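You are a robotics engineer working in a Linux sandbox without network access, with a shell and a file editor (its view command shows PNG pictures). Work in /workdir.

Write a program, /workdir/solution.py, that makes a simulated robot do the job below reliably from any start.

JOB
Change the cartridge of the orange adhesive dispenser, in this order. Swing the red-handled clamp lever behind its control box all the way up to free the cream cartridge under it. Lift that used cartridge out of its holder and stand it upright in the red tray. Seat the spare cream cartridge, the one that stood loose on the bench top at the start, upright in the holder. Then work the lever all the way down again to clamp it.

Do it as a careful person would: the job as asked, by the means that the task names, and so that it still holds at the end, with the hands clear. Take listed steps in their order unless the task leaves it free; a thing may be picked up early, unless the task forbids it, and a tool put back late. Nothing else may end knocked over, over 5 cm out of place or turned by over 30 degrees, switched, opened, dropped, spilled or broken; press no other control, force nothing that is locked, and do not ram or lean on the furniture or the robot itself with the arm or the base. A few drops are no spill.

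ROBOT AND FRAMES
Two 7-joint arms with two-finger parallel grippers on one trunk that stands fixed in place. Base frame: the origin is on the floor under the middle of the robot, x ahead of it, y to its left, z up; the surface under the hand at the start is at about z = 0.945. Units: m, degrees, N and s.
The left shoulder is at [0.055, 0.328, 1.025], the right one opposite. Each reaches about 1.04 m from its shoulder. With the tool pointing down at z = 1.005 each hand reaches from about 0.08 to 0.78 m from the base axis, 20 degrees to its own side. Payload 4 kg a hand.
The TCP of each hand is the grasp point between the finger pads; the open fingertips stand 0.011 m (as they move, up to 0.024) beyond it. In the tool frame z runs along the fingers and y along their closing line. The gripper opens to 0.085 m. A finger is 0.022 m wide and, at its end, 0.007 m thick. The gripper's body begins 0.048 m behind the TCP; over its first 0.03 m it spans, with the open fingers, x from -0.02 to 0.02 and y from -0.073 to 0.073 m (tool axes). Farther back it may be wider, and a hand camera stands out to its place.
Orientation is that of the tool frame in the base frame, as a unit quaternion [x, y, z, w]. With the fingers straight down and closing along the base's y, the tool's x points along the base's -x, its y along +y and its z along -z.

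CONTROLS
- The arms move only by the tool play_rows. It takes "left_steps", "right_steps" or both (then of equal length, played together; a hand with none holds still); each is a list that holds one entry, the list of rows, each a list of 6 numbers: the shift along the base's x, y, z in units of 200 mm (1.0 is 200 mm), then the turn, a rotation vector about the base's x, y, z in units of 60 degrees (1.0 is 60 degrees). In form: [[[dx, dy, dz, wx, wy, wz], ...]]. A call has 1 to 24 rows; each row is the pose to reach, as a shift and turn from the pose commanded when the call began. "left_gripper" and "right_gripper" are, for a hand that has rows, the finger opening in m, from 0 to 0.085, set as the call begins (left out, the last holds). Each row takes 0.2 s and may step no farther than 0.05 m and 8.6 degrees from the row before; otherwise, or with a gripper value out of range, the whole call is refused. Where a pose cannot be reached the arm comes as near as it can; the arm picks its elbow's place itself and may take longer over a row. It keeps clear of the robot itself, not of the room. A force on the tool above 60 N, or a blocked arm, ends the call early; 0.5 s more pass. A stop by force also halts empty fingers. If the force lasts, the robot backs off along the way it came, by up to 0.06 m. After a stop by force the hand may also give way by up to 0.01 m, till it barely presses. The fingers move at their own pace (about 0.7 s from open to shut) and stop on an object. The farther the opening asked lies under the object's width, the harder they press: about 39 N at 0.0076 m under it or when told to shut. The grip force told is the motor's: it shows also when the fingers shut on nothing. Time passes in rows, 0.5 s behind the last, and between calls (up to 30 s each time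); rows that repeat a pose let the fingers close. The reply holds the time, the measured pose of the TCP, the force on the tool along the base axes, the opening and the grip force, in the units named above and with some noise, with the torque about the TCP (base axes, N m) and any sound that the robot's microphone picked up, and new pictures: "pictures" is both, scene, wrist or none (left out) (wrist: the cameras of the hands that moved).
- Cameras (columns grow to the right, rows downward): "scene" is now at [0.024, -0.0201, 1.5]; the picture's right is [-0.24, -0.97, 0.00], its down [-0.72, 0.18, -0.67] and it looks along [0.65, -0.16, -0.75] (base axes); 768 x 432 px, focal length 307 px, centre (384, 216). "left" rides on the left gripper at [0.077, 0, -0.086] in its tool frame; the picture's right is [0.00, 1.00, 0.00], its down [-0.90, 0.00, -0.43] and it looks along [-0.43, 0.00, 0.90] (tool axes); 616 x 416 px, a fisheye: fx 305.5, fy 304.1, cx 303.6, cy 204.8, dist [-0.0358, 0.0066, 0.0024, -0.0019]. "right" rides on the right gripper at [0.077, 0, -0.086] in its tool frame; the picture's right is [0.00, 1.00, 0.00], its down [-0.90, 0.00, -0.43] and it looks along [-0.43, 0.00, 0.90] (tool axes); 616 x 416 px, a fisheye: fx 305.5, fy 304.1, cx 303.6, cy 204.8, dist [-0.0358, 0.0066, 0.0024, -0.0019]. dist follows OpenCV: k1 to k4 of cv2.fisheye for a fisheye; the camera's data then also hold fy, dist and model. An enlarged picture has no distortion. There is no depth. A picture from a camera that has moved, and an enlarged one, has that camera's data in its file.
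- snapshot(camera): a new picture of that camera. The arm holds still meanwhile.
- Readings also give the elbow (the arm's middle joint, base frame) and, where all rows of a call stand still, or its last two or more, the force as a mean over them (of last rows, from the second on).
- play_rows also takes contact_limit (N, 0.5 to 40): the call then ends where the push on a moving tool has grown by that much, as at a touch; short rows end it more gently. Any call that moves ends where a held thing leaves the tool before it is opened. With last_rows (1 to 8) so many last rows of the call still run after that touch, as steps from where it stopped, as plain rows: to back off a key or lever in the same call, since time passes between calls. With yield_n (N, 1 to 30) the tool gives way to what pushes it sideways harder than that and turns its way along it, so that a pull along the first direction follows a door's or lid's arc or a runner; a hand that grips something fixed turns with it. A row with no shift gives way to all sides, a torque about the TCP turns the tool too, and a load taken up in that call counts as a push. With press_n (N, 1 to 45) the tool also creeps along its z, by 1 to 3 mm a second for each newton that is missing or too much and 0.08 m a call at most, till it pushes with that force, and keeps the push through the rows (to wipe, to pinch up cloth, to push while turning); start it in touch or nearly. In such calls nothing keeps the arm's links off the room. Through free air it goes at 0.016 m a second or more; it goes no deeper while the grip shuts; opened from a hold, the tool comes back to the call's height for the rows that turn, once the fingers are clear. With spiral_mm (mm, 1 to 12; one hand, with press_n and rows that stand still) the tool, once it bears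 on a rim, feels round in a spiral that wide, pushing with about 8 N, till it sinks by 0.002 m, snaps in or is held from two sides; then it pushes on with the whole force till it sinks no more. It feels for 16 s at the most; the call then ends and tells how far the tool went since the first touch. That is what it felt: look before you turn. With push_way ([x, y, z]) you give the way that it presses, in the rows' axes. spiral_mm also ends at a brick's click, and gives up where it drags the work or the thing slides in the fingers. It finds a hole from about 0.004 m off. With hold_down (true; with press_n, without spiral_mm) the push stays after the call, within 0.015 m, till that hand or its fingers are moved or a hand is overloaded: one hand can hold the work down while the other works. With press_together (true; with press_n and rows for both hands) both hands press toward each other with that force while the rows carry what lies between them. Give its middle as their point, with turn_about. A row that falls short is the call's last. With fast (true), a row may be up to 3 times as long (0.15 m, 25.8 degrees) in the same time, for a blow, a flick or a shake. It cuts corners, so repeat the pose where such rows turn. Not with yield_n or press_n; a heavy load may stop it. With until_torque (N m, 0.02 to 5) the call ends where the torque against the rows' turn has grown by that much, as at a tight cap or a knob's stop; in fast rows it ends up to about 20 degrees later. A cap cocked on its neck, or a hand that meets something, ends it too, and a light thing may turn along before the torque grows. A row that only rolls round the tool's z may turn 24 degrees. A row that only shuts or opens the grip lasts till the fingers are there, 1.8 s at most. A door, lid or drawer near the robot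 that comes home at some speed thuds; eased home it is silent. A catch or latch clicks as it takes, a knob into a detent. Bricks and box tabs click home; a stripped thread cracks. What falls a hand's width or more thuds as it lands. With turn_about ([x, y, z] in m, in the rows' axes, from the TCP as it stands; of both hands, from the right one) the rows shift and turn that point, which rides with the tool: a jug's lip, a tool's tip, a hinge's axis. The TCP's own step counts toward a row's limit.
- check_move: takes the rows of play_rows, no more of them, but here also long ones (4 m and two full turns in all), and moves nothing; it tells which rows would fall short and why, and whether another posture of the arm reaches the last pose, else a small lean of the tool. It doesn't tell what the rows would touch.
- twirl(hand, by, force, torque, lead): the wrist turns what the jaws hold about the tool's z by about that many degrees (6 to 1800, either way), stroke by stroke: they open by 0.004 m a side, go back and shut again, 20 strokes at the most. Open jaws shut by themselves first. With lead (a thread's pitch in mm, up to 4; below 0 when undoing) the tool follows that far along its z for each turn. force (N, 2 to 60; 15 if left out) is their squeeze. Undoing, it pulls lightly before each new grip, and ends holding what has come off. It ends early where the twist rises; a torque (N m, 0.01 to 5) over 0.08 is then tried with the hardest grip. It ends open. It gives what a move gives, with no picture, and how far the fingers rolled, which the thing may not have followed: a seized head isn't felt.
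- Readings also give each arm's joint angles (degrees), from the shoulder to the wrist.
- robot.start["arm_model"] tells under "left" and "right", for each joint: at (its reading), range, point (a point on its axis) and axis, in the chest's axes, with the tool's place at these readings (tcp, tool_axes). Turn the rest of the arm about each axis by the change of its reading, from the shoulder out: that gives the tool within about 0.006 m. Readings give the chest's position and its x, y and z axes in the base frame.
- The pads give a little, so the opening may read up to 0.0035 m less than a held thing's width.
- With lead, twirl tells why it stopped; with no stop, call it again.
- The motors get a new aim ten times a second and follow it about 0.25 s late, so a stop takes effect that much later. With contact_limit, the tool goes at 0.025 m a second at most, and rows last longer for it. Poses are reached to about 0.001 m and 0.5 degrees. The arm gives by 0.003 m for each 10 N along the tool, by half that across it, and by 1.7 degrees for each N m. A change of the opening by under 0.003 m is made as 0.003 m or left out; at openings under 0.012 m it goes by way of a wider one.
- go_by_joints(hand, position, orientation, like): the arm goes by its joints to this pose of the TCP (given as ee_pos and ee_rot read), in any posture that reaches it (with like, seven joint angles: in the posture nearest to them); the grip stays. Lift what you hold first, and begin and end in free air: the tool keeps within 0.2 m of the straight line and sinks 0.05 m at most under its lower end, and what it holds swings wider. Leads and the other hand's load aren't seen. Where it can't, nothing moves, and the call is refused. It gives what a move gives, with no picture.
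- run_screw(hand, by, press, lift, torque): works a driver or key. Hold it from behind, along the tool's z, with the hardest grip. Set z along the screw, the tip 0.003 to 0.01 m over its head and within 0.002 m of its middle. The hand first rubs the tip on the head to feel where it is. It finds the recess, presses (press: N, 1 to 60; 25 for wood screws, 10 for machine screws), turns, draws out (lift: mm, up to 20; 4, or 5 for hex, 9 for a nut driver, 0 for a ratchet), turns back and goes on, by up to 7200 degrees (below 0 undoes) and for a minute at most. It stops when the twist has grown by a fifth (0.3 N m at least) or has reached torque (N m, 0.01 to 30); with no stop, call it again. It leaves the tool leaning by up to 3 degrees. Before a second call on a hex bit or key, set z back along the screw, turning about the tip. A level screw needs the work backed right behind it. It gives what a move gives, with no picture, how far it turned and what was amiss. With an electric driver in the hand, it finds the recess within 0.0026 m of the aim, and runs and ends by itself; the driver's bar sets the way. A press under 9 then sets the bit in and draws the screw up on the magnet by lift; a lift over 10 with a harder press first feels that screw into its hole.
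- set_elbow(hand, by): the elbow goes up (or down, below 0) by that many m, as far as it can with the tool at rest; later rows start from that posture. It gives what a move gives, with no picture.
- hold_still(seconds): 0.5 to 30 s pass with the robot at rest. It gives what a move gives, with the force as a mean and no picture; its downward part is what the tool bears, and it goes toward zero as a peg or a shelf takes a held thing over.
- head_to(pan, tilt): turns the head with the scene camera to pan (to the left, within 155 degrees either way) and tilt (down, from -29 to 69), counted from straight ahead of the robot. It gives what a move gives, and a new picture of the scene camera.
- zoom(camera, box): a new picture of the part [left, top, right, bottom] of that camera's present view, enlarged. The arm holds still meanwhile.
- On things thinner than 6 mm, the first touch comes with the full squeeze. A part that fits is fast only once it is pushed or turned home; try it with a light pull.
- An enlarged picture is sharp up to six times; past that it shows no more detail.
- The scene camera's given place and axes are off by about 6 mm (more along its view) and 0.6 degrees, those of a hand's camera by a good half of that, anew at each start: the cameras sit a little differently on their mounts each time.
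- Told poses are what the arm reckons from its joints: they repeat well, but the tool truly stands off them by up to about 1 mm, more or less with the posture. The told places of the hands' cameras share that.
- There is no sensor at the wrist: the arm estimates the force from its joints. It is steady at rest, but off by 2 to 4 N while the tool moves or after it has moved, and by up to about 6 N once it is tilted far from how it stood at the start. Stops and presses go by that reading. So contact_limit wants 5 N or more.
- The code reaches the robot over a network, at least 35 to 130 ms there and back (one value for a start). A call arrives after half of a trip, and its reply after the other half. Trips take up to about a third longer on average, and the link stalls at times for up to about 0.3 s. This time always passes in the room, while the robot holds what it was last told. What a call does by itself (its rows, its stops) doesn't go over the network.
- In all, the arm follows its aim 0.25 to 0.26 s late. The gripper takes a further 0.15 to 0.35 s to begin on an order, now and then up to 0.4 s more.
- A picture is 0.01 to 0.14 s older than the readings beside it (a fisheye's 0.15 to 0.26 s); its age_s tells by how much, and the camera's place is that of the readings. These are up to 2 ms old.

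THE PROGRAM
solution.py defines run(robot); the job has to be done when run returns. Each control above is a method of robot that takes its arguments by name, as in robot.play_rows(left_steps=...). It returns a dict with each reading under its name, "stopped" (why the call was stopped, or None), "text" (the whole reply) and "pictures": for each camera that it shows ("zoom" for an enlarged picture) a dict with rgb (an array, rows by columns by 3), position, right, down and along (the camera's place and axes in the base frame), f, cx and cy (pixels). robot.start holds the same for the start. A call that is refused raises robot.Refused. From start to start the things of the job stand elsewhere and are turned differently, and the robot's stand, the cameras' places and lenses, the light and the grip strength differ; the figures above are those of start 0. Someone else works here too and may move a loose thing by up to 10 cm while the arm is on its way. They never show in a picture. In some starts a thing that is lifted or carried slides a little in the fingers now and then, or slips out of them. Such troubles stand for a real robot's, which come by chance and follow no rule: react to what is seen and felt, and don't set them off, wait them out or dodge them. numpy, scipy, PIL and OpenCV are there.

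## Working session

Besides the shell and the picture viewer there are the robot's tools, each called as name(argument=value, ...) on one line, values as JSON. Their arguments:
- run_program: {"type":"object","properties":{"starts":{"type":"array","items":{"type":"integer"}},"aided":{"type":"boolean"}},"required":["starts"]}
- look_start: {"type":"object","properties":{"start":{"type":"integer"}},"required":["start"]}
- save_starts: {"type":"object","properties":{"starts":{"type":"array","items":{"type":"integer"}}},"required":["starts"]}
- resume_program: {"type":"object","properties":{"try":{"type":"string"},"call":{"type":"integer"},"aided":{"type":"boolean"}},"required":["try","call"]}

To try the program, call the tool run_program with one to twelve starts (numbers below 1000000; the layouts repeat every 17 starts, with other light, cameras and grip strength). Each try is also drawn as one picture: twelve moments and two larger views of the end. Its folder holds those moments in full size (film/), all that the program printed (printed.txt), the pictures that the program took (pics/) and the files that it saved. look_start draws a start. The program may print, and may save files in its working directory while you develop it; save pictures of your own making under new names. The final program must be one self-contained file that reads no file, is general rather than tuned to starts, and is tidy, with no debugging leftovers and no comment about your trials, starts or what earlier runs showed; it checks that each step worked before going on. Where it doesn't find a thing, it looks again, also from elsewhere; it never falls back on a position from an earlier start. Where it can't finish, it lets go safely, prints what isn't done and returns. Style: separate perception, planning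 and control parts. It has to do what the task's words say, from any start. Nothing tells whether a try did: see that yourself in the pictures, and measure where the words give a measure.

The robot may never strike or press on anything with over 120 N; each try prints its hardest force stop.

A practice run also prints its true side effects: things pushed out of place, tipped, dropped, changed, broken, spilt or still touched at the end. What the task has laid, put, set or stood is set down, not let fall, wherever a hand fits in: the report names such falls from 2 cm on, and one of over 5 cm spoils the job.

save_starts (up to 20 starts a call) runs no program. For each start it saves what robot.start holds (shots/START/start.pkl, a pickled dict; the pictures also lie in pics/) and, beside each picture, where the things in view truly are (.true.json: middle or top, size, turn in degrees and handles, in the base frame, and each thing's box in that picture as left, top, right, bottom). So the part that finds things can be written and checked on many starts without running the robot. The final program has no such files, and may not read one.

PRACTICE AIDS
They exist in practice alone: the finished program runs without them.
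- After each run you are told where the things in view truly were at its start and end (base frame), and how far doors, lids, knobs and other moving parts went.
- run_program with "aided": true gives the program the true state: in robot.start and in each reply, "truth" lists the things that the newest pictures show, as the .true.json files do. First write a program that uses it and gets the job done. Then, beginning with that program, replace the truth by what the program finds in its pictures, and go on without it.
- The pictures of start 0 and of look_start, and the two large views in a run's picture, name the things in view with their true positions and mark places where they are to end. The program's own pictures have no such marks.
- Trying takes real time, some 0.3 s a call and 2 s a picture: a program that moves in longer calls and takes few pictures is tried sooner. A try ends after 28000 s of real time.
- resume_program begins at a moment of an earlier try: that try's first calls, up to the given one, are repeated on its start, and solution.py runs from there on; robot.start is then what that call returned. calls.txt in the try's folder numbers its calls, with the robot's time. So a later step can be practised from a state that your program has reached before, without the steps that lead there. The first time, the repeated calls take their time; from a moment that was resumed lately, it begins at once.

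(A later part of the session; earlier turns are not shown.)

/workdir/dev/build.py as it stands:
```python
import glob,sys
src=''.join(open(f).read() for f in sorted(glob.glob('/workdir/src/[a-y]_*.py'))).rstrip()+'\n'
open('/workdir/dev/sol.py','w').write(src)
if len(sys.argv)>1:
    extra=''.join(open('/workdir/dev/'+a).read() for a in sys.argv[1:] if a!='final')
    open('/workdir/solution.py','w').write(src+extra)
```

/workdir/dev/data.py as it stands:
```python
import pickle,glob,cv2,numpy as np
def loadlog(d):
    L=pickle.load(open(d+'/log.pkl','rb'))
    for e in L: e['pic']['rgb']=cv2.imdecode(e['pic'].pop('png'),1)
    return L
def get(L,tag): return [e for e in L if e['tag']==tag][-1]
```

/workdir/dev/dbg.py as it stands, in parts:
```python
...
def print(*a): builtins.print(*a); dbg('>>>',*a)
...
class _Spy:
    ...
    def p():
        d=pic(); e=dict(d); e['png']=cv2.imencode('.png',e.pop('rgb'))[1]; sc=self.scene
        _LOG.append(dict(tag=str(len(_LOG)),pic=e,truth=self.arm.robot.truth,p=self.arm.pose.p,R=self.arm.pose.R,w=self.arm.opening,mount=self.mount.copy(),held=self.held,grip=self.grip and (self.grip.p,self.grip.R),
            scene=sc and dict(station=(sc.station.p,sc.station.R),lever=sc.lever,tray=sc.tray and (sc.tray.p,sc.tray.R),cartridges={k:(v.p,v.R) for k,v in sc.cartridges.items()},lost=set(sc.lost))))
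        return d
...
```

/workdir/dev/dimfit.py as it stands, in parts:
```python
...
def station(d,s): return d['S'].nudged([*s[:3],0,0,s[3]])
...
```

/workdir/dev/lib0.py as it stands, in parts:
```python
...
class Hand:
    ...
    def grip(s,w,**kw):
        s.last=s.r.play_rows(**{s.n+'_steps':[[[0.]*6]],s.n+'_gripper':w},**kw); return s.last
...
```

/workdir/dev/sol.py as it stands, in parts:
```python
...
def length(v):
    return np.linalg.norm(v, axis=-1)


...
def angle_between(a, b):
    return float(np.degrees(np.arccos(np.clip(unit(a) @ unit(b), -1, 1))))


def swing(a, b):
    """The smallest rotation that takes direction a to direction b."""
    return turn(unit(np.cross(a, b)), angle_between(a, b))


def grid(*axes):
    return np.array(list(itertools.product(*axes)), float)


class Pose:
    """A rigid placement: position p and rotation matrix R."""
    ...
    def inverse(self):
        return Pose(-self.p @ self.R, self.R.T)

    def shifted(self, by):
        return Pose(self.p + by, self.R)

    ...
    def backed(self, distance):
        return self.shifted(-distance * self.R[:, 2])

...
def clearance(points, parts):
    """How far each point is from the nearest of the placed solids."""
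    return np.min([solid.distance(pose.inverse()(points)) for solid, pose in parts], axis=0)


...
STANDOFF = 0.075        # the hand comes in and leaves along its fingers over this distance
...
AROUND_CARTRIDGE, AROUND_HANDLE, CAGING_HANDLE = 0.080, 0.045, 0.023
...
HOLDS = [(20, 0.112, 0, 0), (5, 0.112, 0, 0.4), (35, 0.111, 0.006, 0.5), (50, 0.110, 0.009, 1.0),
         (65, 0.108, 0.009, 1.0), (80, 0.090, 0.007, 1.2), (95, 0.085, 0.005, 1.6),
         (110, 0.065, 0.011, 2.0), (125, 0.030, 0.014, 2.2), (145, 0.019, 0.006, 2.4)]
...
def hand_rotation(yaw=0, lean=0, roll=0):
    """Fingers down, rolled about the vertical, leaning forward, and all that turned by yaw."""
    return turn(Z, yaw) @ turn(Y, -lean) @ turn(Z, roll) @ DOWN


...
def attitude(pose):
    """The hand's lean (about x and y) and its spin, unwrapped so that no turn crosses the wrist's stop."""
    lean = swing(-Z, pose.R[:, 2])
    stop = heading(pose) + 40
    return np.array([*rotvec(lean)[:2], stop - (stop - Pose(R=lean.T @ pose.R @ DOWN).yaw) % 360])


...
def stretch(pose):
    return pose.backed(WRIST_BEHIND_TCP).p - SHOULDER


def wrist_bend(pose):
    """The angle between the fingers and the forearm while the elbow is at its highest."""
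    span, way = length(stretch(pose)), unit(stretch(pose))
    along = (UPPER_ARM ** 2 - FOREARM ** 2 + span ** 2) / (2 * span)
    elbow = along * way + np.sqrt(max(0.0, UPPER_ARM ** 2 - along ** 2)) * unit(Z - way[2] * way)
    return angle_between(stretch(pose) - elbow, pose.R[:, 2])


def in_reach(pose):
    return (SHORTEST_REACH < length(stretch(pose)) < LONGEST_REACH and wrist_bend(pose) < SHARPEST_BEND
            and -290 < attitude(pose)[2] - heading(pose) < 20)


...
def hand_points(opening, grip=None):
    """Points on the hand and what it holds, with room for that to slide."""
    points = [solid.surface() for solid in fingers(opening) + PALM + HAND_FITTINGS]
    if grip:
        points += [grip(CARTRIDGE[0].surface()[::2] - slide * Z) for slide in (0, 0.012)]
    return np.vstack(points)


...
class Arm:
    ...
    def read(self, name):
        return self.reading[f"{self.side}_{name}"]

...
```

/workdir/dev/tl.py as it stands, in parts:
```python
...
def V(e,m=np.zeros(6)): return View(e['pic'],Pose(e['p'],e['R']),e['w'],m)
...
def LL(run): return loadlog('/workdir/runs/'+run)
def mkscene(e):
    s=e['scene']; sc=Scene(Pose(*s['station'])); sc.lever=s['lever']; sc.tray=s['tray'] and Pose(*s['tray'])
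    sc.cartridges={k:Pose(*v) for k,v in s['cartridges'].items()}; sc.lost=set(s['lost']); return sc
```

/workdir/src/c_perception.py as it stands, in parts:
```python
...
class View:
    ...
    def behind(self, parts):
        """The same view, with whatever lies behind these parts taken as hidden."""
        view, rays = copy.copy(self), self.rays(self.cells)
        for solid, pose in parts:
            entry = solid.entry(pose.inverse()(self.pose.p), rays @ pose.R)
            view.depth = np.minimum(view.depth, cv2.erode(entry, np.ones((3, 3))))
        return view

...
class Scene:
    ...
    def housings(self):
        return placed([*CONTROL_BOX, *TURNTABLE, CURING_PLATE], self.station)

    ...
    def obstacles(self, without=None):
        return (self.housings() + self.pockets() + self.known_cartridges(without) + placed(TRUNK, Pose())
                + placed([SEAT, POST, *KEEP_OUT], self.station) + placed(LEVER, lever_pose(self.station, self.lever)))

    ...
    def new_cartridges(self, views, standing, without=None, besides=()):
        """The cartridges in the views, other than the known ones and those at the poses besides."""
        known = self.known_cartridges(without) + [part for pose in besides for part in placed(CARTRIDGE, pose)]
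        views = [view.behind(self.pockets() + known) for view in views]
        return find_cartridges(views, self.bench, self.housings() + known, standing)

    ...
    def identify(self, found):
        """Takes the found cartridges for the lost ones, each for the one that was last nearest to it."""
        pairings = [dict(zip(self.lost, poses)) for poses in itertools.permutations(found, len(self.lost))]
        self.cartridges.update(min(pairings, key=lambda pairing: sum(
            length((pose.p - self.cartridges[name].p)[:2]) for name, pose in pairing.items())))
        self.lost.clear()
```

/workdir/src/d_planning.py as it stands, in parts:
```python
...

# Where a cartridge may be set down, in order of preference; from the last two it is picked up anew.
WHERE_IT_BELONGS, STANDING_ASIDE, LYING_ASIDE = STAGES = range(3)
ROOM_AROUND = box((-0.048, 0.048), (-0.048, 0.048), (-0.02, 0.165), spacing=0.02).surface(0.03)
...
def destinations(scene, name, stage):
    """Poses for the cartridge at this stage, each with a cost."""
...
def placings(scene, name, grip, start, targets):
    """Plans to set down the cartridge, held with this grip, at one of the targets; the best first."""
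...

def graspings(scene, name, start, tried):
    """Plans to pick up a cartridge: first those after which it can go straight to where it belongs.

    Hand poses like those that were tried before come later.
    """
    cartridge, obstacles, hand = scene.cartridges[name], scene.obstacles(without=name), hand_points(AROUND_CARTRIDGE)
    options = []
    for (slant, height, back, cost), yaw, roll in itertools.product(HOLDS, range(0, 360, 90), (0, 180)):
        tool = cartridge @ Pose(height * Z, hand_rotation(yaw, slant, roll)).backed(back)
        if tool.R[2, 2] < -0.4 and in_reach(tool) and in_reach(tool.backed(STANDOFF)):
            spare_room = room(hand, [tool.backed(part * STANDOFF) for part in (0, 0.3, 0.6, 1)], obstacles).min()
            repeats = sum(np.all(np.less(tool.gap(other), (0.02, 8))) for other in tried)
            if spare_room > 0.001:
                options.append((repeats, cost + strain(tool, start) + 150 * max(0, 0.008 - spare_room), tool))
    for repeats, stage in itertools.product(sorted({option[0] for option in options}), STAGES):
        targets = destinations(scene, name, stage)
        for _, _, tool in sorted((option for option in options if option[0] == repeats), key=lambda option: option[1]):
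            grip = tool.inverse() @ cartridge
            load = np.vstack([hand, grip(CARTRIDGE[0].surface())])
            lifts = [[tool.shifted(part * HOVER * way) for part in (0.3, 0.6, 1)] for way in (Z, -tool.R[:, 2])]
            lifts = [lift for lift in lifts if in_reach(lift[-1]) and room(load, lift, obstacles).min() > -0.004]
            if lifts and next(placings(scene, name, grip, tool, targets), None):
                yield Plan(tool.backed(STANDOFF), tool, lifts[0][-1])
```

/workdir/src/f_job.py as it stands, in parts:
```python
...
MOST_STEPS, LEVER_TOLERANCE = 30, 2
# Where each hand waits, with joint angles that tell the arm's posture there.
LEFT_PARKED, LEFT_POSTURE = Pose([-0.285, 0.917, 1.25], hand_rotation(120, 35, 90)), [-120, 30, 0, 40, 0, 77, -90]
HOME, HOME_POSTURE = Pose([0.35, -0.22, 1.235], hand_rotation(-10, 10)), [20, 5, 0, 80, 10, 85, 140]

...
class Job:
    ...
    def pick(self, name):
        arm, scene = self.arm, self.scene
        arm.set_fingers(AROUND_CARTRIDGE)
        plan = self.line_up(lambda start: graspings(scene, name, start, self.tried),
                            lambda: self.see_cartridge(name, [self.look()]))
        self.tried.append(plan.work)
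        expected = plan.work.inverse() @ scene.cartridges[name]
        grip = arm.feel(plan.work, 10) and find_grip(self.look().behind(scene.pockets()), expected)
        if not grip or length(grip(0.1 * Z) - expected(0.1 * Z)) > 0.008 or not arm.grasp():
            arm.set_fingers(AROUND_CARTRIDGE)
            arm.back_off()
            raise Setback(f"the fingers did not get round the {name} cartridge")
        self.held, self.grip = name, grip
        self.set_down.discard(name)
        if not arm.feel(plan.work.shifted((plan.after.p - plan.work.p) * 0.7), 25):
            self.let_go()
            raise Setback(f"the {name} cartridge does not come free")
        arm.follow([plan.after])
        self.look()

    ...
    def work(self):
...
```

```bash
cd /workdir/dev; sed -i 's/\[-120, 30, 0, 40, 0, 77, -90\]/[-120, 30, 0, 40, 0, 77, 90]/; s/\[20, 5, 0, 80, 10, 85, 140\]/[25, 0, 0, 80, 5, 100, 145]/' ../src/f_job.py; python build.py; cat >> tl.py <<'E'
def why(sc,name):
    c=sc.cartridges[name]; obs=sc.obstacles(name); hand=hand_points(AROUND_CARTRIDGE)
    print('cartridge rel',sc.station.inverse()(c(.065*Z)),'axis',c.R[:,2].round(2))
    for (slant, height, back, cost), yaw, roll in itertools.product(HOLDS, range(0, 360, 90), (0, 180)):
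        tool = c @ Pose(height * Z, hand_rotation(yaw, slant, roll)).backed(back)
        if tool.R[2,2]<-0.4:
            ps=[tool.backed(p*STANDOFF) for p in (0,.3,.6,1)]
            d=np.array([clearance(np.array([p(hand) for p in ps]),[o]).min(axis=0) for o in obs]); i,j=np.unravel_index(d.argmin(),d.shape)
            print(slant,yaw,roll,attitude(tool).round(),int(in_reach(tool)),int(in_reach(ps[-1])),length(stretch(tool)).round(3),round(wrist_bend(ps[-1])),d.min().round(3),sc.station.inverse()(obs[i][1](obs[i][0].middle)).round(2),hand[j].round(2))
E
python - <<'E'
from tl import *
L=LL('010_start46'); e=L[-1]; sc=mkscene(e); sc.lost={'spare'}
sc.identify(sc.new_cartridges([V(L[i],e['mount']).behind(sc.housings()) for i in (-3,-2,-1)],False)); why(sc,'spare')
E
```

```text
cartridge rel [-0.0087  0.0607  0.069 ] axis [ 0.2  -0.98 -0.  ]
35 0 0 [ 54.  11. -79.] 1 1 0.667 96 -0.013 [ 0.08 -0.    0.08] [ 0.01  0.07 -0.04]
35 0 180 [  54.   11. -259.] 1 1 0.667 96 -0.013 [ 0.08 -0.    0.08] [-0.01 -0.07 -0.04]
50 0 0 [ 39.   8. -79.] 1 1 0.673 94 -0.013 [ 0.08 -0.    0.08] [ 0.02  0.07 -0.04]
50 0 180 [  39.    8. -259.] 1 1 0.673 94 -0.013 [ 0.08 -0.    0.08] [-0.02 -0.07 -0.04]
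65 0 0 [ 25.   6. -79.] 1 1 0.684 96 -0.012 [ 0.08 -0.    0.08] [-0.02  0.07 -0.04]
65 0 180 [  25.    6. -259.] 1 1 0.684 96 -0.012 [ 0.08 -0.    0.08] [ 0.02 -0.07 -0.04]
80 0 0 [ 10.   3. -79.] 1 0 0.701 105 -0.01 [0.1  0.11 0.24] [ 0.01  0.07 -0.06]
80 0 180 [  10.    3. -259.] 1 0 0.701 105 -0.01 [0.1  0.11 0.24] [-0.01 -0.07 -0.06]
95 0 0 [ -5.  -0. -79.] 1 0 0.721 116 -0.007 [0.1  0.11 0.24] [-0.02  0.07 -0.04]
95 0 180 [  -5.   -0. -259.] 1 0 0.721 116 -0.007 [0.1  0.11 0.24] [ 0.02 -0.07 -0.04]
110 0 0 [-19.  -3. -78.] 0 0 0.752 120 -0.025 [-0.01  0.19  0.25] [ 0.06  0.04 -0.15]
110 0 180 [ -19.   -3. -258.] 0 0 0.752 120 -0.025 [-0.01  0.19  0.25] [-0.05 -0.04 -0.14]
125 0 0 [-34.  -6. -78.] 0 0 0.794 125 -0.025 [-0.01  0.19  0.25] [-0.02  0.04 -0.12]
125 0 180 [ -34.   -6. -258.] 0 0 0.794 125 -0.025 [-0.01  0.19  0.25] [-0.01 -0.05 -0.08]
145 0 0 [-54. -10. -78.] 0 0 0.825 129 -0.025 [-0.01  0.19  0.25] [-0.04 -0.01 -0.11]
145 0 180 [ -54.  -10. -258.] 0 0 0.825 129 -0.025 [-0.01  0.19  0.25] [ 0.04 -0.02 -0.08]
```

```bash
cd /workdir/src; python - <<'E'
p='d_planning.py'; s=open(p).read()
s=s.replace('''    for (slant, height, back, cost), yaw, roll in itertools.product(HOLDS, range(0, 360, 90), (0, 180)):
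        tool = cartridge @ Pose(height * Z, hand_rotation(yaw, slant, roll)).backed(back)
''','''    for (slant, height, back, cost), (face, askew, roll) in itertools.product(HOLDS, APPROACHES):
        tool = cartridge @ Pose(height * Z, hand_rotation(face + askew, slant, roll)).backed(back)
        cost += abs(askew) / 15
''')
s=s.replace('''            grip = tool.inverse() @ cartridge
            load''','''            grip = squared(tool.inverse() @ cartridge)
            load''')
s=s.replace('''
# Where a cartridge may be set''','''# The side that the hand comes from, how far askew to it, and which way round the hand is.
APPROACHES = grid(range(0, 360, 90), (0, -15, 15), (0, 180))

# Where a cartridge may be set''')
s=s.replace('''def graspings(''','''def squared(grip):
    """The cartridge's pose in the tool frame once the fingers have centred it and lie flat on its sides."""
    side = max([*grip.R[:, :2].T, *-grip.R[:, :2].T], key=lambda normal: normal[1])
    turned = Pose(R=swing(side, Y)) @ grip
    return turned.shifted(-turned.p[1] * Y)


def graspings(''')
open(p,'w').write(s)
p='f_job.py'; s=open(p).read()
s=s.replace("self.held, self.grip = name, grip\n","self.held, self.grip = name, squared(grip)\n")
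open(p,'w').write(s)
E
cd ../dev; sed -i 's/in itertools.product(HOLDS, range(0, 360, 90), (0, 180)):/in itertools.product(HOLDS, [a+b for a in range(0, 360, 90) for b in (0,-15,15)], (0,)):/' tl.py
cat > cfg.py <<'E'

SALT=0; DROP=['used','used','spare','spare']; DROP_RANGE=(0.03,0.6); MOVE=[]; MOST_STEPS=30
E
python build.py dbg.py cfg.py drop.py; python - <<'E'
from tl import *
for run,idx,name in (('010_start46',(-3,-2,-1),'spare'),):
    L=LL(run); e=L[-1]; sc=mkscene(e); sc.lost={name}
    f=sc.new_cartridges([V(L[i],e['mount']).behind(sc.housings()) for i in idx],False)
    sc.identify(f); t=time.time()
    for p in itertools.islice(graspings(sc,name,HOME,[]),4):
        g=squared(p.work.inverse()@sc.cartridges[name])
        print(attitude(p.work).round(),round(angle_between(g.R[:,2],-Z)),[next((attitude(q.work).round() for q in placings(sc,name,g,p.work,destinations(sc,name,s))),None) for s in STAGES],round(time.time()-t,1))
L=LL('009_start17'); e=L[14]; sc=mkscene(e); t=time.time()
for p in itertools.islice(graspings(sc,'spare',Pose(e['p'],e['R']),[]),3): print(attitude(p.work),time.time()-t)
E
```

```text
[  -2.  -15. -259.] 95 [array([ 95.,  -0., -90.]), array([   0.,  -95., -180.]), array([-2.,  5., 19.])] 5.5
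[  13.  -12. -257.] 80 [array([ 80.,  -0., -90.]), array([ 80.,  -0., -90.]), array([ 3., -9., 19.])] 6.4
[ 13. -12. -77.] 80 [None, array([-40., -69., -30.]), array([  9.,   5., -59.])] 14.9
[  -2.  -15. -259.] 95 [array([ 95.,  -0., -90.]), array([   0.,  -95., -180.]), array([-2.,  5., 19.])] 24.7
[-35.6609 -35.0471 -45.4973] 1.2574937343597412
[-46.3592 -45.5613 -45.4973] 1.394357442855835
[-10.15   -17.2331 -30.4973] 1.5168564319610596
```

run_program(starts=[34,35,36,46], aided=true)

```text
start 34: the program ran to its end; ended at 224 s after 195 calls; force stops 0; side effects: glue in use tipped; glue in use was dropped, not set down; adhesive cartridge was let fall 25 cm into its place; picture: runs/011_start34/film.png
truly, at the start (base frame, m): adhesive coupling lever middle [0.644, -0.133, 1.05], turned to 100.1 degrees (shut 0.0, open 103.0); adhesive cartridge middle [0.66, -0.12, 0.953], turned -90.0 degrees; hold tray top [0.264, 0.093, 0.864], turned -167.0 degrees; adhesive cartridge middle [0.363, -0.163, 0.932], turned 44.0 degrees; adhesive holder top [0.66, -0.12, 0.88], turned -90.0 degrees; curing plate heat dial middle [0.309, -0.38, 0.902], turned to -0.0 degrees (shut 0.0, open 180.0); adhesive dispenser dose button middle [0.42, -0.175, 0.915], slid to -0.0 (shut 0.0, open 0.005); adhesive dispenser power switch middle [0.419, -0.095, 0.908], turned to 90.0 degrees (shut 0.0, open 90.0); pleating machine crank middle [0.53, 0.615, 1.026], turned to 0.0 degrees (shut 0.0, open 360.0); parts tray middle [0.264, 0.093, 0.88], turned -167.0 degrees; adhesive turntable middle [0.56, 0.07, 0.929], turned to 0.0 degrees (shut 0.0, open 360.0); pleating roller carriage middle [0.53, 0.63, 0.938], slid to -0.0 (shut 0.0, open 0.012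); pleating roller middle [0.53, 0.63, 0.938], turned to 0.0 degrees (shut 0.0, open 360.0); filter end cap middle [0.29, -0.649, 0.867], turned 90.0 degrees; pleat pack middle [0.491, -0.691, 0.915], turned 90.0 degrees
truly, at the end (base frame, m): adhesive coupling lever middle [0.747, -0.133, 1.146], turned to -0.0 degrees (shut 0.0, open 103.0); adhesive cartridge middle [0.31, -0.031, 0.888], turned -73.0 degrees; hold tray top [0.264, 0.093, 0.864], turned -167.0 degrees; adhesive cartridge middle [0.363, -0.163, 0.932], turned 44.0 degrees; adhesive holder top [0.66, -0.12, 0.88], turned -90.0 degrees; adhesive dispenser dose button middle [0.42, -0.175, 0.915], slid to -0.0 (shut 0.0, open 0.005); adhesive dispenser power switch middle [0.419, -0.095, 0.908], turned to 90.0 degrees (shut 0.0, open 90.0); curing plate heat dial middle [0.309, -0.38, 0.902], turned to -0.0 degrees (shut 0.0, open 180.0)
truly, parts that move: adhesive coupling lever turns from 0 (shut) to 103 (open) degrees: 100.1 at the start, -0 to 100.1 on the way, -0 at the end; curing plate heat dial turns from 0 (shut) to 180 (open) degrees: -0 at the start, -0 to -0 on the way, -0 at the end; adhesive dispenser dose button slides from 0 (shut) to 5 (open) mm: -0 at the start, -0 to -0 on the way, -0 at the end; adhesive dispenser power switch turns from 0 (shut) to 90 (open) degrees: 90 at the start, 90 to 90 on the way, 90 at the end; pleating machine crank turns from 0 (shut) to 360 (open) degrees: 0 at the start, 0 to 0 on the way, 0 at the end; adhesive turntable turns from 0 (shut) to 360 (open) degrees: 0 at the start, 0 to 0 on the way, 0 at the end; pleating roller carriage slides from 0 (shut) to 12 (open) mm: -0 at the start, -0 to -0 on the way, -0 at the end; pleating roller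 turns from 0 (shut) to 360 (open) degrees: 0 at the start, 0 to 0 on the way, 0 at the end
Setback: the cartridge slipped out of the fingers.
Setback: the hand finds no clear way.
Setback: the hand finds no clear way.
Setback: the hand finds no clear way.
Setback: the hand finds no clear way.
Setback: the hand finds no clear way.
Setback: the hand finds no clear way.
Setback: the hand finds no clear way.
Setback: the hand finds no clear way.
Setback: the hand finds no clear way.
Setback: the hand finds no clear way.
Setback: the hand finds no clear way.
Setback: the hand finds no clear way.
Setback: the hand finds no clear way.
Setback: the hand finds no clear way.
Setback: the hand finds no clear way.
Setback: the hand finds no clear way.
Setback: the hand finds no clear way.
Setback: the hand finds no clear way.
Setback: the hand finds no clear way.
Setback: the hand finds no clear way.
Setback: the hand finds no clear way.
Setback: the hand finds no clear way.
Setback: the hand finds no clear way.
Setback: the hand finds no clear way.
Setback: the hand finds no clear way.
Setback: the hand finds no clear way.
Stopped: there were too many setbacks.
Not done: stand the used cartridge in the tray; seat the spare cartridge; clamp it.

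start 35: the program ran to its end; ended at 756 s after 611 calls; force stops 0; side effects: none; picture: runs/011_start35/film.png
truly, at the start (base frame, m): adhesive coupling lever middle [0.644, -0.083, 1.05], turned to 100.1 degrees (shut 0.0, open 103.0); adhesive cartridge middle [0.66, -0.07, 0.953], turned -90.0 degrees; hold tray top [0.376, 0.28, 0.864], turned 160.0 degrees; adhesive cartridge middle [0.215, -0.108, 0.932], turned 39.0 degrees; adhesive holder top [0.66, -0.07, 0.88], turned -90.0 degrees; curing plate heat dial middle [0.309, -0.33, 0.902], turned to -0.0 degrees (shut 0.0, open 180.0); parts tray middle [0.376, 0.28, 0.88], turned 160.0 degrees; adhesive dispenser dose button middle [0.42, -0.125, 0.915], slid to -0.0 (shut 0.0, open 0.005); adhesive turntable middle [0.56, 0.12, 0.929], turned to 0.0 degrees (shut 0.0, open 360.0); adhesive dispenser power switch middle [0.419, -0.045, 0.908], turned to 90.0 degrees (shut 0.0, open 90.0); pleating machine crank middle [0.53, 0.665, 1.026], turned to 0.0 degrees (shut 0.0, open 360.0); pleat pack middle [0.491, -0.641, 0.915], turned 90.0 degrees; pleating roller carriage middle [0.53, 0.68, 0.938], slid to -0.0 (shut 0.0, open 0.012); pleating roller middle [0.53, 0.68, 0.938], turned to 0.0 degrees (shut 0.0, open 360.0); filter end cap middle [0.238, -0.64, 0.867], turned 90.0 degrees
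truly, at the end (base frame, m): adhesive coupling lever middle [0.644, -0.083, 1.05], turned to 100.1 degrees (shut 0.0, open 103.0); adhesive cartridge middle [0.376, 0.281, 0.936], turned 110.0 degrees; hold tray top [0.376, 0.28, 0.864], turned 160.0 degrees; adhesive cartridge middle [0.661, -0.071, 0.952], turned 90.0 degrees; adhesive holder top [0.66, -0.07, 0.88], turned -90.0 degrees; adhesive dispenser dose button middle [0.42, -0.125, 0.915], slid to -0.0 (shut 0.0, open 0.005); curing plate heat dial middle [0.309, -0.33, 0.902], turned to -0.0 degrees (shut 0.0, open 180.0); adhesive dispenser power switch middle [0.419, -0.045, 0.908], turned to 90.0 degrees (shut 0.0, open 90.0)
truly, parts that move: adhesive coupling lever turns from 0 (shut) to 103 (open) degrees: 100.1 at the start, -0 to 100.1 on the way, 100.1 at the end; curing plate heat dial turns from 0 (shut) to 180 (open) degrees: -0 at the start, -0 to -0 on the way, -0 at the end; adhesive dispenser dose button slides from 0 (shut) to 5 (open) mm: -0 at the start, -0 to -0 on the way, -0 at the end; adhesive turntable turns from 0 (shut) to 360 (open) degrees: 0 at the start, 0 to 0 on the way, 0 at the end; adhesive dispenser power switch turns from 0 (shut) to 90 (open) degrees: 90 at the start, 90 to 90 on the way, 90 at the end; pleating machine crank turns from 0 (shut) to 360 (open) degrees: 0 at the start, 0 to 0 on the way, 0 at the end; pleating roller carriage slides from 0 (shut) to 12 (open) mm: -0 at the start, -0 to -0 on the way, -0 at the end; pleating roller turns from 0 (shut) to 360 (open) degrees: 0 at the start, 0 to 0 on the way, 0 at the end
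Setback: the cartridge slipped out of the fingers.
Setback: the fingers did not get round the used cartridge.
Setback: the hand finds no clear way.
Setback: the spare cartridge is not where it was.
Setback: the fingers did not get round the used cartridge.
Setback: the fingers did not get round the used cartridge.
Setback: the fingers did not get round the used cartridge.
Setback: the cartridge slipped out of the fingers.
Setback: the cartridge slipped out of the fingers.
The cartridge is changed and clamped.

start 36: the program ran to its end; ended at 1154 s after 728 calls; force stops 0; side effects: glue in use tipped; glue in use was dropped, not set down; adhesive cartridge was let fall 13 cm into its place; picture: runs/011_start36/film.png
truly, at the start (base frame, m): adhesive coupling lever middle [0.694, -0.083, 1.05], turned to 100.1 degrees (shut 0.0, open 103.0); adhesive cartridge middle [0.71, -0.07, 0.953], turned -90.0 degrees; hold tray top [0.319, 0.179, 0.864], turned -154.0 degrees; adhesive cartridge middle [0.414, -0.148, 0.932], turned -112.0 degrees; adhesive holder top [0.71, -0.07, 0.88], turned -90.0 degrees; curing plate heat dial middle [0.359, -0.33, 0.902], turned to -0.0 degrees (shut 0.0, open 180.0); parts tray middle [0.319, 0.179, 0.88], turned -154.0 degrees; adhesive dispenser dose button middle [0.47, -0.125, 0.915], slid to -0.0 (shut 0.0, open 0.005); adhesive dispenser power switch middle [0.469, -0.045, 0.908], turned to 90.0 degrees (shut 0.0, open 90.0); adhesive turntable middle [0.61, 0.12, 0.929], turned to 0.0 degrees (shut 0.0, open 360.0); pleating machine crank middle [0.58, 0.665, 1.026], turned to 0.0 degrees (shut 0.0, open 360.0); pleat pack middle [0.541, -0.641, 0.915], turned 90.0 degrees; filter end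 cap middle [0.288, -0.64, 0.867], turned 90.0 degrees; pleating roller middle [0.58, 0.68, 0.938], turned to 0.0 degrees (shut 0.0, open 360.0); pleating roller carriage middle [0.58, 0.68, 0.938], slid to -0.0 (shut 0.0, open 0.012)
truly, at the end (base frame, m): adhesive coupling lever middle [0.797, -0.083, 1.146], turned to -0.0 degrees (shut 0.0, open 103.0); adhesive cartridge middle [0.72, 0.019, 0.948], turned -23.0 degrees; hold tray top [0.319, 0.179, 0.864], turned -154.0 degrees; adhesive cartridge middle [0.414, -0.148, 0.932], turned -112.0 degrees; adhesive holder top [0.71, -0.07, 0.88], turned -90.0 degrees; curing plate heat dial middle [0.359, -0.33, 0.902], turned to -0.0 degrees (shut 0.0, open 180.0); adhesive dispenser dose button middle [0.47, -0.125, 0.915], slid to -0.0 (shut 0.0, open 0.005); adhesive dispenser power switch middle [0.469, -0.045, 0.908], turned to 90.0 degrees (shut 0.0, open 90.0)
truly, parts that move: adhesive coupling lever turns from 0 (shut) to 103 (open) degrees: 100.1 at the start, -0 to 100.1 on the way, -0 at the end; curing plate heat dial turns from 0 (shut) to 180 (open) degrees: -0 at the start, -0 to -0 on the way, -0 at the end; adhesive dispenser dose button slides from 0 (shut) to 5 (open) mm: -0 at the start, -0 to -0 on the way, -0 at the end; adhesive dispenser power switch turns from 0 (shut) to 90 (open) degrees: 90 at the start, 90 to 90 on the way, 90 at the end; adhesive turntable turns from 0 (shut) to 360 (open) degrees: 0 at the start, 0 to 9.1 on the way, 9.1 at the end; pleating machine crank turns from 0 (shut) to 360 (open) degrees: 0 at the start, 0 to 0 on the way, 0 at the end; pleating roller turns from 0 (shut) to 360 (open) degrees: 0 at the start, 0 to 0 on the way, 0 at the end; pleating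 roller carriage slides from 0 (shut) to 12 (open) mm: -0 at the start, -0 to -0 on the way, -0 at the end
Setback: the cartridge slipped out of the fingers.
Setback: the hand finds no clear way.
Setback: the fingers did not get round the used cartridge.
Setback: the hand finds no clear way.
Setback: the fingers did not get round the used cartridge.
Setback: the hand finds no clear way.
Setback: the hand finds no clear way.
Setback: the fingers did not get round the used cartridge.
Setback: the fingers did not get round the used cartridge.
Setback: the hand finds no clear way.
Setback: the fingers did not get round the used cartridge.
Setback: the hand finds no clear way.
Setback: the fingers did not get round the used cartridge.
Setback: the fingers did not get round the used cartridge.
Setback: the hand finds no clear way.
Setback: the fingers did not get round the used cartridge.
Setback: the hand finds no clear way.
Setback: the fingers did not get round the used cartridge.
Setback: the hand finds no clear way.
Stopped: there were too many setbacks.
Not done: stand the used cartridge in the tray; seat the spare cartridge; clamp it.

start 46: the program ran to its end; ended at 547 s after 551 calls; force stops 0; side effects: glue spare was dropped, not set down; glue in use was dropped, not set down; picture: runs/011_start46/film.png
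truly, at the start (base frame, m): adhesive coupling lever middle [0.644, -0.083, 1.05], turned to 100.1 degrees (shut 0.0, open 103.0); adhesive cartridge middle [0.66, -0.07, 0.953], turned -90.0 degrees; hold tray top [0.254, 0.292, 0.864], turned -87.0 degrees; adhesive cartridge middle [0.252, -0.114, 0.932], turned 14.0 degrees; adhesive holder top [0.66, -0.07, 0.88], turned -90.0 degrees; curing plate heat dial middle [0.309, -0.33, 0.902], turned to -0.0 degrees (shut 0.0, open 180.0); parts tray middle [0.254, 0.292, 0.88], turned -87.0 degrees; adhesive dispenser dose button middle [0.42, -0.125, 0.915], slid to -0.0 (shut 0.0, open 0.005); adhesive turntable middle [0.56, 0.12, 0.929], turned to 0.0 degrees (shut 0.0, open 360.0); adhesive dispenser power switch middle [0.419, -0.045, 0.908], turned to 90.0 degrees (shut 0.0, open 90.0); pleating machine crank middle [0.53, 0.665, 1.026], turned to 0.0 degrees (shut 0.0, open 360.0); pleat pack middle [0.491, -0.641, 0.915], turned 90.0 degrees; filter end cap middle [0.255, -0.64, 0.867], turned 90.0 degrees; pleating roller middle [0.53, 0.68, 0.938], turned to 0.0 degrees (shut 0.0, open 360.0); pleating roller carriage middle [0.53, 0.68, 0.938], slid to -0.0 (shut 0.0, open 0.012)
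truly, at the end (base frame, m): adhesive coupling lever middle [0.747, -0.083, 1.146], turned to -0.0 degrees (shut 0.0, open 103.0); adhesive cartridge middle [0.255, 0.291, 0.936], turned -107.0 degrees; hold tray top [0.254, 0.292, 0.864], turned -87.0 degrees; adhesive cartridge middle [0.331, -0.059, 0.888], turned 177.0 degrees; adhesive holder top [0.66, -0.07, 0.88], turned -90.0 degrees; adhesive dispenser dose button middle [0.42, -0.125, 0.915], slid to -0.0 (shut 0.0, open 0.005); curing plate heat dial middle [0.309, -0.33, 0.902], turned to -0.0 degrees (shut 0.0, open 180.0); adhesive dispenser power switch middle [0.419, -0.045, 0.908], turned to 90.0 degrees (shut 0.0, open 90.0)
truly, parts that move: adhesive coupling lever turns from 0 (shut) to 103 (open) degrees: 100.1 at the start, -0 to 100.1 on the way, -0 at the end; curing plate heat dial turns from 0 (shut) to 180 (open) degrees: -0 at the start, -0 to -0 on the way, -0 at the end; adhesive dispenser dose button slides from 0 (shut) to 5 (open) mm: -0 at the start, -0 to -0 on the way, -0 at the end; adhesive turntable turns from 0 (shut) to 360 (open) degrees: 0 at the start, -17.9 to 0 on the way, -17.9 at the end; adhesive dispenser power switch turns from 0 (shut) to 90 (open) degrees: 90 at the start, 90 to 90 on the way, 90 at the end; pleating machine crank turns from 0 (shut) to 360 (open) degrees: 0 at the start, 0 to 0 on the way, 0 at the end; pleating roller turns from 0 (shut) to 360 (open) degrees: 0 at the start, 0 to 0 on the way, 0 at the end; pleating roller carriage slides from 0 (shut) to 12 (open) mm: -0 at the start, -0 to -0 on the way, -0 at the end
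Setback: the cartridge slipped out of the fingers.
Setback: the cartridge slipped out of the fingers.
Setback: the spare cartridge is not where it was.
Setback: the cartridge slipped out of the fingers.
Setback: the hand finds no clear way.
Setback: the hand finds no clear way.
Setback: the hand finds no clear way.
Setback: the hand finds no clear way.
Setback: the hand finds no clear way.
Setback: the hand finds no clear way.
Setback: the hand finds no clear way.
Setback: the hand finds no clear way.
Setback: the hand finds no clear way.
Setback: the hand finds no clear way.
Setback: the hand finds no clear way.
Setback: the hand finds no clear way.
Setback: the hand finds no clear way.
Setback: the hand finds no clear way.
Setback: the hand finds no clear way.
Setback: the hand finds no clear way.
Setback: the hand finds no clear way.
Setback: the hand finds no clear way.
Setback: the hand finds no clear way.
Stopped: there were too many setbacks.
Not done: seat the spare cartridge; clamp it.
```

```bash
cd /workdir; wc -l src/*.py; ls runs | tail -20; cat dev/tl.py; cat dev/cfg.py; cat dev/drop.py; cat dev/dbg.py
```

```text
  150 src/a_geometry.py
   78 src/b_shapes.py
  411 src/c_perception.py
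  216 src/d_planning.py
  122 src/e_control.py
  338 src/f_job.py
 1315 total
008_start9
009_start17
009_start20
009_start21
009_start22
009_start24
009_start28
009_start29
009_start30
009_start32
009_start33
010_start34
010_start35
010_start36
010_start37
010_start46
011_start34
011_start35
011_start36
011_start46
from sol import *
from data import *
from draw import save
import pickle,time,sys
np.set_printoptions(precision=4,suppress=True,linewidth=170)
D2,M=pickle.load(open('/workdir/dev/dims.pkl','rb'))
def V(e,m=np.zeros(6)): return View(e['pic'],Pose(e['p'],e['R']),e['w'],m)
def tstation(L):
    lev=[t for t in get(L,'station_b')['truth'] if 'lever' in t['name']][0]; return Pose(np.array(lev['pivot'])+[-0.075,0,-0.175])
def draw(view,parts,k=1,crop=None,mask=True):
    h,w=view.rgb.shape[:2]; crop=crop or (0,0,w,h)
    rgb=view.rgb.copy()
    if mask:
        m=cv2.resize(np.isfinite(view.depth).astype(np.uint8),(w,h),interpolation=cv2.INTER_NEAREST)>0; rgb[m]=rgb[m]*0.75+[0,0,60]
    im=cv2.resize(rgb.astype(np.uint8)[crop[1]:crop[3],crop[0]:crop[2]],None,fx=k,fy=k,interpolation=cv2.INTER_CUBIC)
    for _,uv,n,o in visible_edges(view,parts):
        for p,oo in zip(uv,o): cv2.circle(im,tuple(np.round(((p-crop[:2]+0.5)*k-0.5)*8).astype(int).tolist()),6,(255,255,0) if oo else (0,0,255),-1,cv2.LINE_AA,3)
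    return im
RUNS=sorted(d.split('/')[-2] for d in glob.glob('/workdir/runs/00[45]*/log.pkl'))

def LL(run): return loadlog('/workdir/runs/'+run)
def mkscene(e):
    s=e['scene']; sc=Scene(Pose(*s['station'])); sc.lever=s['lever']; sc.tray=s['tray'] and Pose(*s['tray'])
    sc.cartridges={k:Pose(*v) for k,v in s['cartridges'].items()}; sc.lost=set(s['lost']); return sc
def why(sc,name):
    c=sc.cartridges[name]; obs=sc.obstacles(name); hand=hand_points(AROUND_CARTRIDGE)
    print('cartridge rel',sc.station.inverse()(c(.065*Z)),'axis',c.R[:,2].round(2))
    for (slant, height, back, cost), yaw, roll in itertools.product(HOLDS, [a+b for a in range(0, 360, 90) for b in (0,-15,15)], (0,)):
        tool = c @ Pose(height * Z, hand_rotation(yaw, slant, roll)).backed(back)
        if tool.R[2,2]<-0.4:
            ps=[tool.backed(p*STANDOFF) for p in (0,.3,.6,1)]
            d=np.array([clearance(np.array([p(hand) for p in ps]),[o]).min(axis=0) for o in obs]); i,j=np.unravel_index(d.argmin(),d.shape)
            print(slant,yaw,roll,attitude(tool).round(),int(in_reach(tool)),int(in_reach(ps[-1])),length(stretch(tool)).round(3),round(wrist_bend(ps[-1])),d.min().round(3),sc.station.inverse()(obs[i][1](obs[i][0].middle)).round(2),hand[j].round(2))

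SALT=0; DROP=['used','used','spare','spare']; DROP_RANGE=(0.03,0.6); MOVE=[]; MOST_STEPS=30

# ---- dev: emulated slips and moved things
_JOB=[]; _drops={}; _moves={}
_init=Job.__init__
def _init2(self,robot):
    _init(self,robot); _JOB.append(self)
    rng=np.random.default_rng(int(robot.start['pictures']['scene']['rgb'].astype(int).sum())+SALT)
    for n in DROP: _drops.setdefault(n,[]).append(rng.uniform(*DROP_RANGE))
    for n in MOVE: _moves[n]=(turn(Z,rng.uniform(0,360))@X*rng.uniform(0.04,0.10),rng.uniform(-40,40))
    dbg('DROPS',_drops,_moves)
Job.__init__=_init2
_ms=Job.measure_station
def _ms2(self,views):
    _ms(self,views); sc=self.scene
    dbg('left elbow',self.arm.reading['left_elbow'])
    for n,(d,a) in _moves.items():
        if n=='tray': sc.tray=sc.tray.shifted(d)@Pose(R=turn(Z,a))
        else: sc.cartridges[n]=sc.cartridges[n].shifted(d)@Pose(R=turn(Z,a))
Job.measure_station=_ms2
_play=Arm.play
def _play2(self,poses,**o):
    job=_JOB[0]
    if self.loaded and _drops.get(job.held):
        prev=self.pose.p
        for i,p in enumerate(poses):
            _drops[job.held][0]-=length(p.p-prev); prev=p.p
            if _drops[job.held][0]<0:
                del _drops[job.held][0]
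                if i>0: _play(self,poses[:i],**o)
                dbg('DROP',job.held,self.pose.p.round(3))
                self.reading=self.robot.play_rows(**self.steps(poses[i:i+3]),right_gripper=0.066)
                self.order('play_rows',**self.steps([self.pose]*2),right_gripper=0.0)
                return _play(self,poses[i+3:] or poses[-1:],**o)
    return _play(self,poses,**o)
Arm.play=_play2


# ---- dev harness
import io,builtins,pickle,time,traceback,os
np.set_printoptions(precision=4,suppress=True,linewidth=170)
_OUT=io.StringIO(); _LOG=[]
def dbg(*a): builtins.print(*a,file=_OUT)
def print(*a): builtins.print(*a); dbg('>>>',*a)
def _ps(p): return '%s a%s'%(p.p.round(4),attitude(p).round(0))
class _Spy:
    def __init__(s,r): s.r=r; s.start=r.start; s.Refused=r.Refused; s.truth=None
    def __getattr__(s,k):
        def f(**kw):
            rep=getattr(s.r,k)(**kw)
            if k=='snapshot': s.truth=rep.get('truth')
            elif k=='check_move':
                if 'every row' not in rep['text']: dbg('   check:',rep['text'][:200])
            elif k!='hold_still':
                dbg('   %s t%.1f n%s %s p%s F%s w%s/%s q%s %s %s'%(k[:4],rep['time_s'],len(kw.get('right_steps',[[]])[0]),{a:b for a,b in kw.items() if a in('contact_limit','right_gripper')} or '',rep['right_ee_pos'],rep['right_ft_force'],rep['right_grip_width'],rep['right_finger_force'],np.round(rep['right_joint angles']).astype(int).tolist(),rep['stopped'] or '',rep.get('sound') or ''))
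            return rep
        return f
def _trace(name):
    f=getattr(Job,name)
    def g(self,*a,**k):
        dbg(name,*[x for x in a if isinstance(x,(str,int,float))]); return f(self,*a,**k)
    setattr(Job,name,g)
for _n in 'find_loose_things measure_station search swing_lever pick put let_go free_hand go_home withdraw'.split(): _trace(_n)
_look=Job.look
def _look2(self):
    pic=self.arm.picture; 
    def p():
        d=pic(); e=dict(d); e['png']=cv2.imencode('.png',e.pop('rgb'))[1]; sc=self.scene
        _LOG.append(dict(tag=str(len(_LOG)),pic=e,truth=self.arm.robot.truth,p=self.arm.pose.p,R=self.arm.pose.R,w=self.arm.opening,mount=self.mount.copy(),held=self.held,grip=self.grip and (self.grip.p,self.grip.R),
            scene=sc and dict(station=(sc.station.p,sc.station.R),lever=sc.lever,tray=sc.tray and (sc.tray.p,sc.tray.R),cartridges={k:(v.p,v.R) for k,v in sc.cartridges.items()},lost=set(sc.lost))))
        return d
    self.arm.picture=p
    try: v=_look(self)
    finally: del self.arm.picture
    sc=self.scene; tr=self.arm.robot.truth or []
    dbg('  look',len(_LOG)-1,_ps(v.tool),'| held' if self.held else '',*([self.grip.p.round(4),'tilt %.1f'%(v.tool@self.grip).tilt] if self.held else []),'| T',[(t['centre'],t['tilt']) for t in tr if 'cartridge' in t['name']] if tr else '')
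    return v
Job.look=_look2
def _traces(name):
    f=getattr(Scene,name)
    def g(self,*a,**k):
        t=time.process_time(); r=f(self,*a,**k)
        dbg('  ',name,r if not isinstance(r,list) else [(p(.0725*Z).round(3),round(p.tilt)) for p in r],'%.1fs'%(time.process_time()-t),'' if isinstance(r,list) else (self.tray and self.tray.p.round(3)) if 'tray' in name else {k:(v(.0725*Z).round(4).tolist(),round(v.tilt),round(v.yaw)) for k,v in self.cartridges.items()}); return r
    setattr(Scene,name,g)
for _n in 'update_tray new_cartridges update_cartridge identify'.split(): _traces(_n)
_la=lever_angle
def lever_angle(*a):
    r=_la(*a); dbg('   lever',r); return r
_run=run
def run(robot):
    try: _run(_Spy(robot))
    except Exception: traceback.print_exc(file=_OUT); builtins.print(traceback.format_exc()[-600:])
    finally: pickle.dump(_LOG,open('log.pkl','wb')); open('out.txt','w').write(_OUT.getvalue())
```

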